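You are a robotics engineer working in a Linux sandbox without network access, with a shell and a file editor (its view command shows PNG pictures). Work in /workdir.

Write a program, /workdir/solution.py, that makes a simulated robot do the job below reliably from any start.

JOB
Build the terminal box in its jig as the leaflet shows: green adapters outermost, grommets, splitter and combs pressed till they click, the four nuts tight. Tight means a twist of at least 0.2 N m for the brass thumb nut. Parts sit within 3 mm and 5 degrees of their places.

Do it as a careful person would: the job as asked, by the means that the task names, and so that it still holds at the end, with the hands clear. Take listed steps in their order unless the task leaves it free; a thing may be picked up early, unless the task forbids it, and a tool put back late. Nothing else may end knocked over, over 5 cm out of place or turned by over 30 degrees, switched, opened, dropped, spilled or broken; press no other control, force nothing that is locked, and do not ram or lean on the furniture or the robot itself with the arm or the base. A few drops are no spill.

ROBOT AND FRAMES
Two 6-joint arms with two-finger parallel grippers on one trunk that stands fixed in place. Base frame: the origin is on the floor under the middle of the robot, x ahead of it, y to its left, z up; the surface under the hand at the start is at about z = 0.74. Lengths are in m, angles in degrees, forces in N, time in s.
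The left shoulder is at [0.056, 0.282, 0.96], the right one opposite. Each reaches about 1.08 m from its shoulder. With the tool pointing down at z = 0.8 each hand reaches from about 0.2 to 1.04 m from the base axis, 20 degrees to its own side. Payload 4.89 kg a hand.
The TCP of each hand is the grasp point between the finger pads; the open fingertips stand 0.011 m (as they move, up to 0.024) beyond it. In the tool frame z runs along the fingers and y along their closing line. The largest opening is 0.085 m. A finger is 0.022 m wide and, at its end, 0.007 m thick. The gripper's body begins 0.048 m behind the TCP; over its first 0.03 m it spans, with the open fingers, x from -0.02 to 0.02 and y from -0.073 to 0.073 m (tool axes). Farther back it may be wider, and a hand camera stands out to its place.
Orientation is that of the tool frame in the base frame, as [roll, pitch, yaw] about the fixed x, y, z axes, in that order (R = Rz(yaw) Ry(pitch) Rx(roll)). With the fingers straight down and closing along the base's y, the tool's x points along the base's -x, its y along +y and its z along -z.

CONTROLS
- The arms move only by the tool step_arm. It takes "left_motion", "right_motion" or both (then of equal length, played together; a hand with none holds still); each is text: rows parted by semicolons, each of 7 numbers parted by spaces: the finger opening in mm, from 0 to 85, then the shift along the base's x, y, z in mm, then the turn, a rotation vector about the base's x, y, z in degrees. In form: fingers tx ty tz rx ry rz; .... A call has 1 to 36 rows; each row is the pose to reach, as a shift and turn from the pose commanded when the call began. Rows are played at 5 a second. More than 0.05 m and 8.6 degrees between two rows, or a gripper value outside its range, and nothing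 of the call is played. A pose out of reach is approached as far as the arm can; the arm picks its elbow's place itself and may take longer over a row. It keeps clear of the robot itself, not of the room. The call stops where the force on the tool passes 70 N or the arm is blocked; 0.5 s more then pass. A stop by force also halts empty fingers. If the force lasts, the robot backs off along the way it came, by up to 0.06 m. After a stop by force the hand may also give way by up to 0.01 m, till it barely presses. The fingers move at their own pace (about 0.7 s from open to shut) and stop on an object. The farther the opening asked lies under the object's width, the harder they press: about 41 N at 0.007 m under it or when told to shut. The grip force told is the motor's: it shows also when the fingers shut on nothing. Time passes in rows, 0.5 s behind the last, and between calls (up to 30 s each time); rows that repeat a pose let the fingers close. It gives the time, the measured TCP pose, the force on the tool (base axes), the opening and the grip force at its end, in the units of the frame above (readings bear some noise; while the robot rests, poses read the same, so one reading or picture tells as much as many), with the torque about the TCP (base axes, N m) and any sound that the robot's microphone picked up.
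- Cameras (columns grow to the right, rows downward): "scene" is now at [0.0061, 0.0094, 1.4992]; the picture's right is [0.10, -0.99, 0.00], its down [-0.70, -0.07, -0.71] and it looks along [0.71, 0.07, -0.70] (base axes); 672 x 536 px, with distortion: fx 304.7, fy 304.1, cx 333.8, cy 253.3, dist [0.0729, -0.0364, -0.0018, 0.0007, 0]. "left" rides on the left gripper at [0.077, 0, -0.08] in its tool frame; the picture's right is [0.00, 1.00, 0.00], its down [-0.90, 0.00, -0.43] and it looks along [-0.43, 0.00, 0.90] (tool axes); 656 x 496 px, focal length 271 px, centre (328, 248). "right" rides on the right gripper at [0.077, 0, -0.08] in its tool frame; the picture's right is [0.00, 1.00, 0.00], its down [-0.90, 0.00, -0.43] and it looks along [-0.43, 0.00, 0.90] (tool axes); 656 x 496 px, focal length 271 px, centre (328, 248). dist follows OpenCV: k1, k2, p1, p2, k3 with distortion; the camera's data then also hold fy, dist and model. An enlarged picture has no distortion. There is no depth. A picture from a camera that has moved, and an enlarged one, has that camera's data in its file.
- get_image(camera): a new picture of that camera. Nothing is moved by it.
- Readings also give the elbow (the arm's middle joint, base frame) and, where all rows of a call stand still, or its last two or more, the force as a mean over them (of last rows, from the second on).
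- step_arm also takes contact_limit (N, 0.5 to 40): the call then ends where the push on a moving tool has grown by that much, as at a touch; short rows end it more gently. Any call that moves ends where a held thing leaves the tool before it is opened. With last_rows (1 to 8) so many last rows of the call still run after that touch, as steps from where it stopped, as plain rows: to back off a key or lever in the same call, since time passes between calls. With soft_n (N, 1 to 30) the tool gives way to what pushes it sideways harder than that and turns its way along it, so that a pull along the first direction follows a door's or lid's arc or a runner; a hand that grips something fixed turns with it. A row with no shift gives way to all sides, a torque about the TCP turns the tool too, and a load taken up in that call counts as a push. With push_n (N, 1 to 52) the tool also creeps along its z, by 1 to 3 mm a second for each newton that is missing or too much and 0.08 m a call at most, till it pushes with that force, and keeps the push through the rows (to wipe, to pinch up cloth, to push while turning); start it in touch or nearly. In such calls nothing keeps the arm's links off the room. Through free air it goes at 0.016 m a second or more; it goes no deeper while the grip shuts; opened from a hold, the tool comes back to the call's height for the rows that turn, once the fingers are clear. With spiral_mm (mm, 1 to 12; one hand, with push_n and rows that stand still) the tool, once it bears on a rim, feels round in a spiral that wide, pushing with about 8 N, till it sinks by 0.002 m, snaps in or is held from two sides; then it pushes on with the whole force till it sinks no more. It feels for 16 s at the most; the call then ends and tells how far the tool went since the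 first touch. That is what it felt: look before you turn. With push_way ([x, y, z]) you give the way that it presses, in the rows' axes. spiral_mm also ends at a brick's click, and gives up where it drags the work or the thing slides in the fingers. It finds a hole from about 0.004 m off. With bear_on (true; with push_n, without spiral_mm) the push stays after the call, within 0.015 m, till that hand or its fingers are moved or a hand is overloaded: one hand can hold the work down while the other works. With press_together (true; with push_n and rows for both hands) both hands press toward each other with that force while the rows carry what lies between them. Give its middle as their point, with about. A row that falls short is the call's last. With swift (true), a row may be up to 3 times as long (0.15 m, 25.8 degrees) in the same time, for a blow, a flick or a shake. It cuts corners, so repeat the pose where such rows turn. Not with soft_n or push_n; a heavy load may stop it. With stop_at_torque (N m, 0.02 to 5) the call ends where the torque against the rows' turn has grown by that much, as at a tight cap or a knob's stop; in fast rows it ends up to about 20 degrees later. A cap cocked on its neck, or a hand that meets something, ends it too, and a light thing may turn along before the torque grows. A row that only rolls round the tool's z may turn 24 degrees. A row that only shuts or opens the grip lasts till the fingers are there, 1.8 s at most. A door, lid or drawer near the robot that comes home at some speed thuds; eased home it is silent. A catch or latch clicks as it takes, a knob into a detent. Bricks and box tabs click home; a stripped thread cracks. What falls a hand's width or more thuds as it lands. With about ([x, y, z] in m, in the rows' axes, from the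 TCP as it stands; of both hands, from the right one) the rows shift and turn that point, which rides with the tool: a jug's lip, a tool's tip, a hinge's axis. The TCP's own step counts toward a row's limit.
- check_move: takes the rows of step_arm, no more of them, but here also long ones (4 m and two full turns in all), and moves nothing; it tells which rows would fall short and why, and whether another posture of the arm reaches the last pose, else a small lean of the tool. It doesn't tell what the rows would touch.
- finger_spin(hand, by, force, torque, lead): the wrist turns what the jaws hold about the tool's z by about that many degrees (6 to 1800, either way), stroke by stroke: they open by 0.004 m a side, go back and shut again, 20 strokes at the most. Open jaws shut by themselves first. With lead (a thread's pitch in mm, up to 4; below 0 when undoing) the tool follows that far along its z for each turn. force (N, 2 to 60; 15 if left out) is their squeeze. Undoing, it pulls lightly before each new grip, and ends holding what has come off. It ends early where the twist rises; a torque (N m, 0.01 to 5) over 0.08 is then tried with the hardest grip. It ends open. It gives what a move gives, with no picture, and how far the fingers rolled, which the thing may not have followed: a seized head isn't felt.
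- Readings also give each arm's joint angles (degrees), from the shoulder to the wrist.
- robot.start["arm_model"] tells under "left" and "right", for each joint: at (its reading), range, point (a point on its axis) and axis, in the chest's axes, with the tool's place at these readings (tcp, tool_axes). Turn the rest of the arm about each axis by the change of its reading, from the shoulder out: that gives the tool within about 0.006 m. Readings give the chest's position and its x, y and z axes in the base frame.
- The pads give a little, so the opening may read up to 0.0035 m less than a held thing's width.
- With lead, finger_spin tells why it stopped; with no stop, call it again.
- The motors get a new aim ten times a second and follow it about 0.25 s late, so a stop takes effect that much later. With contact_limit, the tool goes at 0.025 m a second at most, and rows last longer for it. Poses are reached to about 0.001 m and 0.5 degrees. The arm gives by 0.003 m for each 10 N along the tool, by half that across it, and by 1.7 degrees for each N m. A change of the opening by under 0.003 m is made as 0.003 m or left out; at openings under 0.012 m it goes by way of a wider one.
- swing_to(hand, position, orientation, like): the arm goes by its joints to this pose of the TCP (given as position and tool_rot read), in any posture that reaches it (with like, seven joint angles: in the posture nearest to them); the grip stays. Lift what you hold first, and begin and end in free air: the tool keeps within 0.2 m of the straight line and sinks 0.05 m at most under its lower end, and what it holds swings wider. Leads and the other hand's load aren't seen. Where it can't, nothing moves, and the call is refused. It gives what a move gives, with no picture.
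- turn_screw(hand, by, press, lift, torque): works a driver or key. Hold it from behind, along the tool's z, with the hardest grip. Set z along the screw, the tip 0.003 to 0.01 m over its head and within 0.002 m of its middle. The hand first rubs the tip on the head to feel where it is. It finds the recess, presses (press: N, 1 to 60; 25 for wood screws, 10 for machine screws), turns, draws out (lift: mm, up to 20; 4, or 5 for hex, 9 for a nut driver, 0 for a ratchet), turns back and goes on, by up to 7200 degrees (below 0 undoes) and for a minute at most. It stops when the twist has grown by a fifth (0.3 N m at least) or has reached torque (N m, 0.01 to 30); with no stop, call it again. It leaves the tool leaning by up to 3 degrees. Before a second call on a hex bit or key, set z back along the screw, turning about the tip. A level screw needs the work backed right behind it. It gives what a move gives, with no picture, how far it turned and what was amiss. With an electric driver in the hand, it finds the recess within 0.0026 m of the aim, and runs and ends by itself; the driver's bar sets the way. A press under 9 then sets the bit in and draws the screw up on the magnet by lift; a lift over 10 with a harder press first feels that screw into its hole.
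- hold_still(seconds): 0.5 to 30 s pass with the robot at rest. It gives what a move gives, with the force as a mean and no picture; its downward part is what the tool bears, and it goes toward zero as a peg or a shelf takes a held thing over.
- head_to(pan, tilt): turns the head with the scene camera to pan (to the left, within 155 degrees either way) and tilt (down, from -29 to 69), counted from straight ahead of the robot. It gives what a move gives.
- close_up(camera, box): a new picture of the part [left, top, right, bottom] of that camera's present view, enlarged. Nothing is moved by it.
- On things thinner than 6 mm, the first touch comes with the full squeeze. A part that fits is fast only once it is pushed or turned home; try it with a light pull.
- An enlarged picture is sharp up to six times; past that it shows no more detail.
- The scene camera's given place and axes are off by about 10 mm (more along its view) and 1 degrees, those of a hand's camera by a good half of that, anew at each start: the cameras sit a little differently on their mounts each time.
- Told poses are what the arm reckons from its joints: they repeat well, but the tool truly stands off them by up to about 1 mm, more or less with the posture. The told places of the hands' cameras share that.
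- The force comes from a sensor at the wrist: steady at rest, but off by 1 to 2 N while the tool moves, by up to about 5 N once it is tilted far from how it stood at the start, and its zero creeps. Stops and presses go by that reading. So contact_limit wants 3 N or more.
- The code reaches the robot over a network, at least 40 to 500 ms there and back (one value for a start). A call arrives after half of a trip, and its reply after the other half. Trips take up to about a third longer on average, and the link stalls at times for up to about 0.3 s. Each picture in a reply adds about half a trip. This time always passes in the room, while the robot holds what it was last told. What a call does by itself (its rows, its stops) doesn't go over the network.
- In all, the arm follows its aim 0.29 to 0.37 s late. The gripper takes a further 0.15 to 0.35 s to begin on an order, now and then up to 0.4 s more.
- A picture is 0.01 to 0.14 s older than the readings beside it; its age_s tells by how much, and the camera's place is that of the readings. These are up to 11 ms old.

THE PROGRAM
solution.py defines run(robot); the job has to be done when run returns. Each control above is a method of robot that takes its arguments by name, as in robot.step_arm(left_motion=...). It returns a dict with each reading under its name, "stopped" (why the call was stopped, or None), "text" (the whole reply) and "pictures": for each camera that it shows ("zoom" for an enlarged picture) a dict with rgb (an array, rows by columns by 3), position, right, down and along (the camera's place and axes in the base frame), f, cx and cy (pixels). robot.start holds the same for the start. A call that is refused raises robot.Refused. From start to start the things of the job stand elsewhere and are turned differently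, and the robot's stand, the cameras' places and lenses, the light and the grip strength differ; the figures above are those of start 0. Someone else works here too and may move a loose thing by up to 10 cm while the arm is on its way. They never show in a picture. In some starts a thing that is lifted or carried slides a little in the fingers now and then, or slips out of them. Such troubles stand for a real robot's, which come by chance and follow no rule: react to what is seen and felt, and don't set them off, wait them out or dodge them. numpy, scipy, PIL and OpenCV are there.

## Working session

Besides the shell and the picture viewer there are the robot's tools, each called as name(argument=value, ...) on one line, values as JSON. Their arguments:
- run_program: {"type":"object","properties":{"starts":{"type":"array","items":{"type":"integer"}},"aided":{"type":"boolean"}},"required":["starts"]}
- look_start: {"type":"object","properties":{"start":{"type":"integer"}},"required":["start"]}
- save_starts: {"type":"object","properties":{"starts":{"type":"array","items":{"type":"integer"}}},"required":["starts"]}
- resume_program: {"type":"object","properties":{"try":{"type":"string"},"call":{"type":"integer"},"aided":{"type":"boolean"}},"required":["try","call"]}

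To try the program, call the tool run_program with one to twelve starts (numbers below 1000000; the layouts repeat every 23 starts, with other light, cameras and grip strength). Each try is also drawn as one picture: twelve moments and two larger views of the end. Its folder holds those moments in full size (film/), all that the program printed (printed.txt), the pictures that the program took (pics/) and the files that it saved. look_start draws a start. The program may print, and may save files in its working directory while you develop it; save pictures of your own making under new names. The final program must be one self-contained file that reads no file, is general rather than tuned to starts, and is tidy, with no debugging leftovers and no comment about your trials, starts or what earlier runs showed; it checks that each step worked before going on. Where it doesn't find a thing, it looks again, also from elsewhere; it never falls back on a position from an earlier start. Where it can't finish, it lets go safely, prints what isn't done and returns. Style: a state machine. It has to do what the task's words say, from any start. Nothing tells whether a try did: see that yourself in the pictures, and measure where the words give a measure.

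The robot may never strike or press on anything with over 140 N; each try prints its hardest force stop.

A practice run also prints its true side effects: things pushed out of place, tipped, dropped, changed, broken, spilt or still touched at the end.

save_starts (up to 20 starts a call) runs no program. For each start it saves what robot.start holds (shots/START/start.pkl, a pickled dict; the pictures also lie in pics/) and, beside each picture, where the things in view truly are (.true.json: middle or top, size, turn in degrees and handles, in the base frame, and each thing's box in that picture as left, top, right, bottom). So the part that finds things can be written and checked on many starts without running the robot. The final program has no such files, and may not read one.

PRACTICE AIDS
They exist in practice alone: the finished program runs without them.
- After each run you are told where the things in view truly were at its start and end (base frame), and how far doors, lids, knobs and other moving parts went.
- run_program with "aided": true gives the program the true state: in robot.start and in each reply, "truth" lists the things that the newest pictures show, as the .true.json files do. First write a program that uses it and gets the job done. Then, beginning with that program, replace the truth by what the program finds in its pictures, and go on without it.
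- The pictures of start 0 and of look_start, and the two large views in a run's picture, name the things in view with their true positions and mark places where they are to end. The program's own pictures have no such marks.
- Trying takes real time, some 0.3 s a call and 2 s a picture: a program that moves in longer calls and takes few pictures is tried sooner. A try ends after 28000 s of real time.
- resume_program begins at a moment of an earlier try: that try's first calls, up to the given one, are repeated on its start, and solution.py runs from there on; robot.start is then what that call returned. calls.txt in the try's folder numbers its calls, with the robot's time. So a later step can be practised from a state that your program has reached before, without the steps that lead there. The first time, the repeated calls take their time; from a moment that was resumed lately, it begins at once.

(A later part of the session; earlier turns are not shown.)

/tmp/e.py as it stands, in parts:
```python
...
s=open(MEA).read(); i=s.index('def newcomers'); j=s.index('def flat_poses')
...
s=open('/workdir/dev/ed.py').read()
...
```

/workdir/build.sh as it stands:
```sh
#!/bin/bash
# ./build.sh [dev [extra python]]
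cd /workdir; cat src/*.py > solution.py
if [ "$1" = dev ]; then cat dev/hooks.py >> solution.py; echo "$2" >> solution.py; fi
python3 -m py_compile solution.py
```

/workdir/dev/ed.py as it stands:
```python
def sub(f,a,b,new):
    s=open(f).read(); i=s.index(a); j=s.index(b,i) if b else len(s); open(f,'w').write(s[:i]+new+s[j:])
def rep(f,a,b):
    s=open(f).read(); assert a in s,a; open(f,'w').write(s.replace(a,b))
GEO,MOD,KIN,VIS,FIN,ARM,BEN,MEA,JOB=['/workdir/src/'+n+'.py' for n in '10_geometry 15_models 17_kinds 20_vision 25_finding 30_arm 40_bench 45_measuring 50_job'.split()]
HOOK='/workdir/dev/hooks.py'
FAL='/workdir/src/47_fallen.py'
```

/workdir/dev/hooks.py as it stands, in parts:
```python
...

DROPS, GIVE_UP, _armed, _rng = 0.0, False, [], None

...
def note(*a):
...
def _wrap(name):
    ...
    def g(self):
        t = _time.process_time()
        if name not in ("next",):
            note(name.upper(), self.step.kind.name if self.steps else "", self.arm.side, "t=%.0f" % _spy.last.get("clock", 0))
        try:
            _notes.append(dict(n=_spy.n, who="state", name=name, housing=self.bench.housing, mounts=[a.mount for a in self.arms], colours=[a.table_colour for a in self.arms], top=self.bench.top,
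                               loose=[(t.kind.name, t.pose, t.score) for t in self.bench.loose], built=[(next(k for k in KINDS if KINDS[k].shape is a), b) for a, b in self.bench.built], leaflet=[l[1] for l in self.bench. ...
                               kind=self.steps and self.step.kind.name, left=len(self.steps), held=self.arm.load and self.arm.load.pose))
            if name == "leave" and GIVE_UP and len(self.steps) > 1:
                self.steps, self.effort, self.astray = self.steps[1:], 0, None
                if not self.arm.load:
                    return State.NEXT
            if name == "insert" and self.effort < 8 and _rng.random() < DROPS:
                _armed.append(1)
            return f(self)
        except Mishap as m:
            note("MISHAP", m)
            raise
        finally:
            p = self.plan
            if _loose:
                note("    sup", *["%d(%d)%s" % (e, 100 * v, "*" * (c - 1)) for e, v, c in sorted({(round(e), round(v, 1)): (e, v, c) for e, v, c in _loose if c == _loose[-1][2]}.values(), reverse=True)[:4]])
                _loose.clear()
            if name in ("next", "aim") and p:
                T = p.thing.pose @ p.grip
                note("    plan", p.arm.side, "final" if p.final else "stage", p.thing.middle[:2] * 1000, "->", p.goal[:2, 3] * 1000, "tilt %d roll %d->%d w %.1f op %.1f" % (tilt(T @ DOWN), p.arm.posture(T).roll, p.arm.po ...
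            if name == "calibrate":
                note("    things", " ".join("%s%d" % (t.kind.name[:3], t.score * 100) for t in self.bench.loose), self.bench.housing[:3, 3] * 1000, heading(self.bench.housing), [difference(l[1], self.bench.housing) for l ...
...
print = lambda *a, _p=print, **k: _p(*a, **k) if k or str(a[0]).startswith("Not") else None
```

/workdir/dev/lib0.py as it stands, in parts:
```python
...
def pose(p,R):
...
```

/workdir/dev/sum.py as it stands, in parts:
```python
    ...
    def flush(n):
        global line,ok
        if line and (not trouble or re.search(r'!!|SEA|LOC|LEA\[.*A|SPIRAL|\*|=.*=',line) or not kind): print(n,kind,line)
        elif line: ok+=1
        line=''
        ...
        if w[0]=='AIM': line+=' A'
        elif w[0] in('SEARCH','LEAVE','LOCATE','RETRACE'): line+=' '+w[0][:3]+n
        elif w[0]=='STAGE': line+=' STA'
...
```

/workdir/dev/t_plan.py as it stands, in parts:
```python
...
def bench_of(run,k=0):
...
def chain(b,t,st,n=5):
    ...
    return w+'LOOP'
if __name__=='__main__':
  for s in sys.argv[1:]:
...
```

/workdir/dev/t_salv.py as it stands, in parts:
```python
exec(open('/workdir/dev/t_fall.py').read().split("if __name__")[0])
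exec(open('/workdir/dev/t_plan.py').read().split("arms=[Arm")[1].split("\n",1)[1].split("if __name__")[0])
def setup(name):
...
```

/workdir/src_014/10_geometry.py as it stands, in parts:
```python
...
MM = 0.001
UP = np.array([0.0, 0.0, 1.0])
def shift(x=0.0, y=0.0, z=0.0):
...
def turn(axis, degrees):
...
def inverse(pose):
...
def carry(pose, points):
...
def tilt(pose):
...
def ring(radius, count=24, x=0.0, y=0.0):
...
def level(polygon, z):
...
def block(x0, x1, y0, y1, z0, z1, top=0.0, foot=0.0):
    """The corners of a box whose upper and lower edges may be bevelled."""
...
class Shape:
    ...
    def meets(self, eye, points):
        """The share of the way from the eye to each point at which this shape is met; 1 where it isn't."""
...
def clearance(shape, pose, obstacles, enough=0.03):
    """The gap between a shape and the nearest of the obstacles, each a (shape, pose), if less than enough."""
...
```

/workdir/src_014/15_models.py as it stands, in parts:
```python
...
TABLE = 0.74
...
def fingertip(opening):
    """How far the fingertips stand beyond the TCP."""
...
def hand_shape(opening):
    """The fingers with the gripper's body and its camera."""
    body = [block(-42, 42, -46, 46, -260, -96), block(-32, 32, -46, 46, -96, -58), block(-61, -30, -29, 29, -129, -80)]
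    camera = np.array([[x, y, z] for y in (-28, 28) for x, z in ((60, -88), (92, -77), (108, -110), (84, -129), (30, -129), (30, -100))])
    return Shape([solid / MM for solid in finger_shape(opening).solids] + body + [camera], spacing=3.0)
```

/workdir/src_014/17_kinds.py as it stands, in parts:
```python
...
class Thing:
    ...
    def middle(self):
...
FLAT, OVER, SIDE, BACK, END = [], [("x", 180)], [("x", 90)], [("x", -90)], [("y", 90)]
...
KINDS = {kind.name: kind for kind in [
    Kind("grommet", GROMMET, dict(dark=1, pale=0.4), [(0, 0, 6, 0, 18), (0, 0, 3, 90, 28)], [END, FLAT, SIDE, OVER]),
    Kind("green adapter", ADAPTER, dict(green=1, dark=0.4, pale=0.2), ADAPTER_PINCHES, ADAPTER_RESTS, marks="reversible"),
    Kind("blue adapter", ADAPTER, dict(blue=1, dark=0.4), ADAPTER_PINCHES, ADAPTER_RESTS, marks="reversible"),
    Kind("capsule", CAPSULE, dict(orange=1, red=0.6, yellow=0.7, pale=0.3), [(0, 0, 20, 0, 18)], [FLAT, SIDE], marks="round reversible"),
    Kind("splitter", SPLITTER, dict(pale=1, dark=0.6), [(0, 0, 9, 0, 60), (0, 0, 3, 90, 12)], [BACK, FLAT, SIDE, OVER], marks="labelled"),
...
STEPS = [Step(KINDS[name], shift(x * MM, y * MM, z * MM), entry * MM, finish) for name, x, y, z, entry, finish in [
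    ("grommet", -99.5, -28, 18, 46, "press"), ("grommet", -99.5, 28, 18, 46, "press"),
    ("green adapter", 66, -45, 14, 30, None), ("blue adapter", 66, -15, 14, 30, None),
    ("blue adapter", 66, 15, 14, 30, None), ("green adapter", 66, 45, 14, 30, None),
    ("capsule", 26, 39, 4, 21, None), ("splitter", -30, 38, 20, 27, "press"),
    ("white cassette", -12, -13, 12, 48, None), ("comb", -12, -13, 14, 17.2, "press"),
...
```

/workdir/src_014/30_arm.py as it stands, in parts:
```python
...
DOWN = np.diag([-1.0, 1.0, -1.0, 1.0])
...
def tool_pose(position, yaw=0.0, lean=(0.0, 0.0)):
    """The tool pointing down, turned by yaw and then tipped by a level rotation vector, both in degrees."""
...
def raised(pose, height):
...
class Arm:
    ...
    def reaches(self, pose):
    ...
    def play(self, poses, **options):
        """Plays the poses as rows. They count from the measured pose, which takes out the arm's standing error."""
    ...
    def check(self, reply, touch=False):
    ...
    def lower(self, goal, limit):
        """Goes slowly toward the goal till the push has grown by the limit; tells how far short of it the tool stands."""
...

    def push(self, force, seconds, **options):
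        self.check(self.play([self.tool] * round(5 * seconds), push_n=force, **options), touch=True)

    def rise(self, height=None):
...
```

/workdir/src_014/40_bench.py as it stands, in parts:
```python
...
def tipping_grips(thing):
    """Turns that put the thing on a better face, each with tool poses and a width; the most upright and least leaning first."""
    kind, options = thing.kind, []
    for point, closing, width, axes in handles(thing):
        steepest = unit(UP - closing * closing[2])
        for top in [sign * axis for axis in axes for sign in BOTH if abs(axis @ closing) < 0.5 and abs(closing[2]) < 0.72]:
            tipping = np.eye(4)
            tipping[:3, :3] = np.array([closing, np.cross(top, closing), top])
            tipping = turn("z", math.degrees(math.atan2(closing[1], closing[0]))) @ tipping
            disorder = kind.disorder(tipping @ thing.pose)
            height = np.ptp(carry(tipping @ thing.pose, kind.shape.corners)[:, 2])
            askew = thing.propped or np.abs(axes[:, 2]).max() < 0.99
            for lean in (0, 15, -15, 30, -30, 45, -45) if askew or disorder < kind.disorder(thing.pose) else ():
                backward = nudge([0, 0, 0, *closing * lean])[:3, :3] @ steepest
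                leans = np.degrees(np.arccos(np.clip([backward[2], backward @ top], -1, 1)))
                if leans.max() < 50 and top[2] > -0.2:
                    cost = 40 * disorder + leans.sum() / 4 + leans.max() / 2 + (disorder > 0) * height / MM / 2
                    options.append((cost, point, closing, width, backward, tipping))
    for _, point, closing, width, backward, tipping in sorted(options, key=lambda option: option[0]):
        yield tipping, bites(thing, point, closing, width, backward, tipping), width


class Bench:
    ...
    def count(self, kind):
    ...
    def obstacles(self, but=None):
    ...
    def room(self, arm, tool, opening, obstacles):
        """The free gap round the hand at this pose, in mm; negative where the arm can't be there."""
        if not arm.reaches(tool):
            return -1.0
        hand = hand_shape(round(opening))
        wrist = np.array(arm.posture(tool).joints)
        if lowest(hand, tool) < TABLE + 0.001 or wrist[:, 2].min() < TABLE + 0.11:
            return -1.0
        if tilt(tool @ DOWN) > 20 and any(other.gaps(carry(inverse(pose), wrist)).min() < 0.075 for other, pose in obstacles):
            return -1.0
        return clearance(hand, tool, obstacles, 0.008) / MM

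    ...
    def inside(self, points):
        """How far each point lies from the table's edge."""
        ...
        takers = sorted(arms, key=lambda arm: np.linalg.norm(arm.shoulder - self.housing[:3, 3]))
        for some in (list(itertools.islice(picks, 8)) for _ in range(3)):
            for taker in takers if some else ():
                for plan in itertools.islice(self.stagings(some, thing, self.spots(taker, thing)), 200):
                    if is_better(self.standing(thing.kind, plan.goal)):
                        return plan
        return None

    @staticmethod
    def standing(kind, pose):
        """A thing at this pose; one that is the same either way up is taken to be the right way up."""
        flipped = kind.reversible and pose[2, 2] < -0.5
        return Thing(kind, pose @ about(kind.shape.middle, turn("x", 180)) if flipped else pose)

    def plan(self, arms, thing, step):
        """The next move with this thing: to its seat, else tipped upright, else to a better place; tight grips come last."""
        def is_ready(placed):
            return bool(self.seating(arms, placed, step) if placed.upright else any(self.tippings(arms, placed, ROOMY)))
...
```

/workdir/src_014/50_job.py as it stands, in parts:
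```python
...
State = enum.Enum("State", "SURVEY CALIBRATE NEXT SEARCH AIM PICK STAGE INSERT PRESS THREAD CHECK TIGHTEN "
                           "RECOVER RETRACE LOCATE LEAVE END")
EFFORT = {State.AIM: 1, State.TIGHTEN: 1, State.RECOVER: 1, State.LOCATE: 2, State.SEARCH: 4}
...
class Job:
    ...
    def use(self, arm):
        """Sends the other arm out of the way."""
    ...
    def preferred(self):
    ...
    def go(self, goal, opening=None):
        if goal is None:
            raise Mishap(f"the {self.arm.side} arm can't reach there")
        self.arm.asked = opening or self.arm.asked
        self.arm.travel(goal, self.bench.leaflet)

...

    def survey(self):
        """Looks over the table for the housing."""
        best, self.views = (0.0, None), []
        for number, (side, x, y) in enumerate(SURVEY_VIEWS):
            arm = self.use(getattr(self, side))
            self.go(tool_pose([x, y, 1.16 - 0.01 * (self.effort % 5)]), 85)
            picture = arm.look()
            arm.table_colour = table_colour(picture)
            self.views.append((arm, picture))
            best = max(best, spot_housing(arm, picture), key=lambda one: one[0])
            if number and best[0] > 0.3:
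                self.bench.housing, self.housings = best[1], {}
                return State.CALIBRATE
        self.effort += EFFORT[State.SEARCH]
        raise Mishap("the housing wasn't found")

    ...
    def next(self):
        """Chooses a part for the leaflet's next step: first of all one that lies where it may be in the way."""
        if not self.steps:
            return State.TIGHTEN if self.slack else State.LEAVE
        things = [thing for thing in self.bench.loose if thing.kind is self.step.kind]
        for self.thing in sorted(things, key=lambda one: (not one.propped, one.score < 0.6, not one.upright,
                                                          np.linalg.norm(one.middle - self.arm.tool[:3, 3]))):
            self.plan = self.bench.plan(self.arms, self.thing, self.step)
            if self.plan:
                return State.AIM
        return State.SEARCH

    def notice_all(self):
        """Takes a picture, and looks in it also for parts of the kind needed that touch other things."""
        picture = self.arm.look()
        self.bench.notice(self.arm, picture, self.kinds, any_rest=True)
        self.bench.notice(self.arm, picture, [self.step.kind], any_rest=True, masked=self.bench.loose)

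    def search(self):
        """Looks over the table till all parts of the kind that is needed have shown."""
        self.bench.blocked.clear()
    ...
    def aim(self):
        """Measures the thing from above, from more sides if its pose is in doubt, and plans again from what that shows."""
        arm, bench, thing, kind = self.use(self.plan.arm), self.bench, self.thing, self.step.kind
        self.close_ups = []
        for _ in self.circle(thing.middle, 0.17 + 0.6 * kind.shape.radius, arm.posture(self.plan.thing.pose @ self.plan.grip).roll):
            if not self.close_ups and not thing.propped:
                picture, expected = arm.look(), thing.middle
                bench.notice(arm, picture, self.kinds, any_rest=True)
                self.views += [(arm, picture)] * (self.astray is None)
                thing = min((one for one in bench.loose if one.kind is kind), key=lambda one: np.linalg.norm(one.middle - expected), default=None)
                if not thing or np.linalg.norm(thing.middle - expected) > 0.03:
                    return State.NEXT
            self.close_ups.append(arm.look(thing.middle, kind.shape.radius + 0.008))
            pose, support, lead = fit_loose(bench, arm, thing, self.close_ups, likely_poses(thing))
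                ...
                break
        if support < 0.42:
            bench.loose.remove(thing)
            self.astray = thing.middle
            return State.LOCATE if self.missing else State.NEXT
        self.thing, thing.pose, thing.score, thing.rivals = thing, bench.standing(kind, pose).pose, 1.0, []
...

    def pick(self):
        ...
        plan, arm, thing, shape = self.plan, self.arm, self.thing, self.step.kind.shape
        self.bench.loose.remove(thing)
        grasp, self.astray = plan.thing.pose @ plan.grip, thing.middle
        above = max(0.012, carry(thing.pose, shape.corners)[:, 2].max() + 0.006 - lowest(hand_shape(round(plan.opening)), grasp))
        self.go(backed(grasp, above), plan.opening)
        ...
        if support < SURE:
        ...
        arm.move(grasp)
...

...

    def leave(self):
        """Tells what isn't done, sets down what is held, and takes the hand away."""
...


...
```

```bash
cd /workdir && export OMP_NUM_THREADS=1 OPENBLAS_NUM_THREADS=1 && python3 - <<'E'
exec(open('dev/ed.py').read())
rep(MOD,'''    body = [block(-42, 42, -46, 46, -260, -96), block(-32, 32, -46, 46, -96, -58), block(-61, -30, -29, 29, -129, -80)]
''','''    body = [block(-42, 42, -46, 46, -260, -96), block(-32, 32, -46, 46, -96, -58), block(-20, 20, -30, 30, -60, -46),
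            block(-61, -30, -29, 29, -129, -80)]
''')
rep(BEN,'''    kind, options = thing.kind, []
''','''    kind, options, upward = thing.kind, [], np.abs(thing.pose[2, :3])
    askew = thing.propped or (0.14 < upward[2] < 0.99 if kind.round else upward.max() < 0.99)
''')
rep(BEN,'''            askew = thing.propped or np.abs(axes[:, 2]).max() < 0.99
''','')
E
cat > dev/t_rests.py <<'E'
# t_rests.py KIND... : plans for each rest at random places round the housing
exec(open('/workdir/dev/t_plan.py').read().split("if __name__")[0])
import collections
rng=np.random.default_rng(1)
for name in sys.argv[1:]:
    kind=KINDS[name.replace('_',' ')]; k=max(i for i,s in enumerate(STEPS) if s.kind is kind); st=STEPS[k]
    for r,rest in enumerate(kind.rests):
        out=[]; t0=time.process_time()
        while len(out)<7:
            b=bench_of('012_start%d'%rng.integers(2,14)); b.built=[(s.kind.shape,s.seat) for s in STEPS[:k]]
            b.loose=[t for t in b.loose if t.kind in [s.kind for s in STEPS[k+1:]]]
            p=b.housing@shift(rng.uniform(-.2,.2),rng.uniform(-.15,.15))@turn('z',rng.uniform(0,360))@rest
            c=clearance(kind.shape,p,b.obstacles())
            if c<0.003 or np.all(np.abs(carry(inverse(b.housing),p[:3,3])[:2])<[.104,.069]): continue
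            t=b.standing(kind,p); b.loose.append(t); w=chain(b,t,st,7)
            out.append(w+('[gap %d]'%(c*1000) if w[-1] not in 'LR' else ''))
        print(name,r,'%.0fs'%(time.process_time()-t0),' '.join(str(o.count(','))if o[-1] in 'LR' else o for o in out),'|',out[0],flush=True)
E
(timeout 560 python3 dev/t_rests.py nut capsule comb lid & timeout 560 python3 dev/t_rests.py green_adapter grommet splitter white_cassette; wait)
```

```text
nut 0 1s 0 0 0 0 0 0 0 | L
green_adapter 0 2s 0 1 0 0 1 1 0 | L
nut 1 16s 3 2 2 3 2 2 2 | l9>9/7,l45>45/5,l44>45/0,L
green_adapter 1 19s 2 2 2 2 2 NONE[gap 11] 1 | l14>4/10,l45>45/0,L
green_adapter 2 4s 1 1 1 1 1 1 2 | r45>45/7,L
grommet 0 3s 1 2 1 2 1 1 2 | r45>45/2,L
grommet 1 1s 0 0 0 0 0 1 0 | L
nut 2 27s 2 2 2 1 NONE[gap 16] 2 2 | l0>0/0,l45>45/0,L
grommet 2 34s 2 1 1 1 2 1 2 | l0>0/2,l44>45/0,L
nut 3 29s NONE[gap 4] 1 2 1 1 1 1 | NONE[gap 4]
capsule 0 2s 0 0 1 0 0 0 0 | L
grommet 3 14s 2 2 2 2 2 2 2 | l45>45/5,l45>44/0,L
capsule 1 7s 1 2 1 1 1 2 1 | l45>45/0,L
comb 0 1s 0 1 0 0 0 0 0 | L
comb 1 7s 2 2 2 2 2 2 2 | l45>45/5,l45>44/2,L
comb 2 5s 1 2 2 2 2 2 1 | l45>45/0,L
comb 3 4s 2 2 2 1 1 1 2 | l49>49/5,l45>45/1,L
lid 0 2s 0 0 0 0 1 0 0 | L
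splitter 0 50s 2 1 2 1 2 2 2 | r10>10/15,r44>45/0,L
splitter 1 1s 0 0 0 1 0 1 0 | L
splitter 2 3s 1 2 2 2 1 1 1 | l45>45/2,L
splitter 3 6s 2 2 2 2 2 2 2 | r45>45/16,l45>44/3,L
white_cassette 0 5s 0 1 0 0 0 0 0 | L
white_cassette 1 10s 2 2 2 2 2 2 2 | r45>45/4,r45>45/5,L
white_cassette 2 4s 2 1 1 1 2 1 2 | l0>0/2,l45>44/5,L
```

```bash
cd /workdir && export OMP_NUM_THREADS=1 OPENBLAS_NUM_THREADS=1 && python3 - <<'E'
exec(open('dev/ed.py').read())
rep(BEN,'''    @staticmethod
    def standing''','''    def dragging(self, arms, thing):
        """An arm, the tool's pose with shut fingers on top of the thing, and a way to slide it toward more room."""
        def freedom(way):
            gaps = [clearance(shape, shift(*way * share) @ thing.pose, others) for share in (0.2, 0.5, 1.0)]
            return sum(gaps) + min(self.inside([thing.middle + way])[0], 0.05) + np.random.normal(0, 0.003)

        def ease(arm, tool):
            return min(self.room(arm, pose, 0, others) for pose in (tool, shift(*way / 2) @ tool)) - tilt(tool @ DOWN) / 10

        shape, others, above = thing.kind.shape, self.obstacles(thing), thing.middle + 0.1 * UP
        way = max(level(ring(0.035, 12), 0), key=freedom)
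        tip = above - 0.1 * UP * shape.meets(carry(inverse(thing.pose), above), shape.middle[None])
        tools = [tool_pose(tip, yaw, lean) @ shift(0, 0, -fingertip(0) * MM)
                 for yaw in range(0, 360, 30) for lean in np.vstack([[0, 0], ring(15, 8), ring(30, 8)])]
        return *max(itertools.product(arms, tools), key=lambda one: ease(*one)), way

    @staticmethod
    def standing''')
rep(BEN,'''        """The free gap round the hand at this pose, in mm; negative where the arm can't be there."""
        if not arm.reaches(tool):
            return -1.0''','''        """The free gap round the hand at this pose, in mm; negative where the arm can't be there."""
        if not arm.reaches(tool):
            return -math.inf''')
rep(BEN,'''TABLE + 0.11:
            return -1.0''','''TABLE + 0.11:
            return -math.inf''')
rep(BEN,'''for other, pose in obstacles):
            return -1.0''','''for other, pose in obstacles):
            return -math.inf''')
rep(ARM,'''    def push(self, force, seconds, **options):
        self.check(self.play([self.tool] * round(5 * seconds), push_n=force, **options), touch=True)
''','''    def push(self, force, seconds, way=(0.0, 0.0, 0.0), **options):
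        """Presses with this force for so long, standing still or sliding along the way."""
        poses = [shift(*np.multiply(way, share)) @ self.tool for share in np.linspace(0, 1, round(5 * seconds))]
        self.check(self.play(poses, push_n=force, **options), touch=True)
''')
rep(JOB,'''"RECOVER RETRACE LOCATE LEAVE END")''','''"RECOVER RETRACE LOCATE DRAG LEAVE END")''')
rep(JOB,'''        self.arm.asked = opening or self.arm.asked
''','''        self.arm.asked = self.arm.asked if opening is None else opening
''')
rep(JOB,'''            if self.plan:
                return State.AIM
        return State.SEARCH
''','''            if self.plan:
                return State.AIM
            if self.thing.propped:
                return State.DRAG
        if self.missing:
            return State.SEARCH
        self.thing = max(things, key=lambda one: one.score)
        if self.thing.score == 1.0:
            return State.DRAG
        self.lose(self.thing)
        return State.LOCATE
''')
rep(JOB,'''    def survey(self):''','''    def lose(self, thing):
        self.bench.loose.remove(thing)
        self.astray = thing.middle

    def survey(self):''')
rep(JOB,'''            bench.loose.remove(thing)
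            self.astray = thing.middle
''','''            self.lose(thing)
''')
rep(JOB,'''        self.bench.loose.remove(thing)
        grasp, self.astray = plan.thing.pose @ plan.grip, thing.middle
''','''        self.lose(thing)
        grasp = plan.thing.pose @ plan.grip
''')
rep(JOB,'''    def leave(self):''','''    def drag(self):
        """Slides a part that can't be gripped where it lies, with the shut fingers pressed lightly on it."""
        arm, tool, way = self.bench.dragging(self.preferred(), self.thing)
        self.use(arm)
        self.lose(self.thing)
        self.go(raised(tool, 0.03) if arm.reaches(tool) else None, 0)
        arm.lower(raised(tool, -0.004), 4)
        arm.push(5, 4, way, push_way=[0, 0, -1], soft_n=10)
        return State.RECOVER

    def leave(self):''')
rep(HOOK,'''            return f(self)
''','''            r = f(self)
            if name == "next" and r is State.AIM and self.thing.propped and _rng.random() < DRAGS:
                note("    forced")
                return State.DRAG
            return r
''')
rep(HOOK,'DROPS, GIVE_UP, _armed, _rng = 0.0,','DRAGS, DROPS, GIVE_UP, _armed, _rng = 0.0, 0.0,')
rep('dev/sum.py',"'LOCATE','RETRACE')","'LOCATE','RETRACE','DRAG')")
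rep('dev/sum.py',"!!|SEA|LOC|","!!|SEA|LOC|DRA|")
E
grep -n "Thing(.*1\.05\|score = \|score \*=" src/*.py
cat > dev/t_drag.py <<'E'
exec(open('/workdir/dev/t_salv.py').read().split("if __name__=='__main__':\n  for name")[0])
for name in sys.argv[1:]:
    b,arms,t,st,score=setup(name); t0=time.process_time(); arm,tool,way=b.dragging(arms,t); H=inverse(b.housing)
    print(name,t.kind.name,(carry(H,t.middle)*1000).round(),'z',(H@t.pose)[:3,2].round(1),arm.side,'way',(H[:3,:3]@way*1000).round(),'lean %d'%tilt(tool@DOWN),'tcp z %d'%((tool[2,3]-TABLE)*1000),'room %.1f %.1f'%tuple(b.room(arm,p,0,b.obstacles(t)) for p in(tool,shift(*way)@tool)),'%.0fs'%(time.process_time()-t0))
E
python3 dev/t_drag.py 013_0_65 013_3_54 013_17_46 013_17_252 013_1_199 013_2_603
```

```text
src/20_vision.py:70:        score = ((here > before) & (here >= after)) * clarity * here ** 0.5
src/25_finding.py:163:            readings = [Thing(thing.kind, thing.pose, 1.05 * patch.drawn(thing.kind.shape, thing.pose)[0] * tinted(thing.kind, thing.pose))
src/40_bench.py:141:                thing.score *= 1.0 if whole else 0.7
013_0_65 comb [-82. -33.   9.] z [0. 0. 1.] left way [-0. 35.  0.] lean 0 tcp z 36 room 1.9 1.9 1s
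013_3_54 white cassette [-26. -30.  34.] z [ 0.1 -0.8  0.6] left way [-35.   0.   0.] lean 0 tcp z 57 room 8.0 1.8 1s
013_17_46 white cassette [-31. -32.  30.] z [ 0.1 -0.8  0.6] left way [ 0. 35.  0.] lean 0 tcp z 53 room 8.0 8.0 1s
013_17_252 yellow cassette [ 3.  4. 39.] z [-0.   0.7  0.7] left way [ -0. -35.   0.] lean 0 tcp z 62 room 8.0 8.0 1s
013_1_199 grommet [-157.  -13.   15.] z [-0.7  0.1  0.7] left way [ 30. -18.   0.] lean 0 tcp z 50 room 8.0 5.0 1s
013_2_603 capsule [51. 22. 23.] z [0. 0. 1.] left way [ -0. -35.   0.] lean 0 tcp z 66 room 8.0 1.1 1s
```

```bash
cd /workdir && ./build.sh dev "DROPS, DRAGS = 0.55, 0.2
def SETUP():
    r = _rng.random()
    STEPS[:] = STEPS[1:8] if r < 0.3 else STEPS[8:14] if r < 0.7 else STEPS[13:18]" && cp -r src src_015
```

```text
(no output)
```

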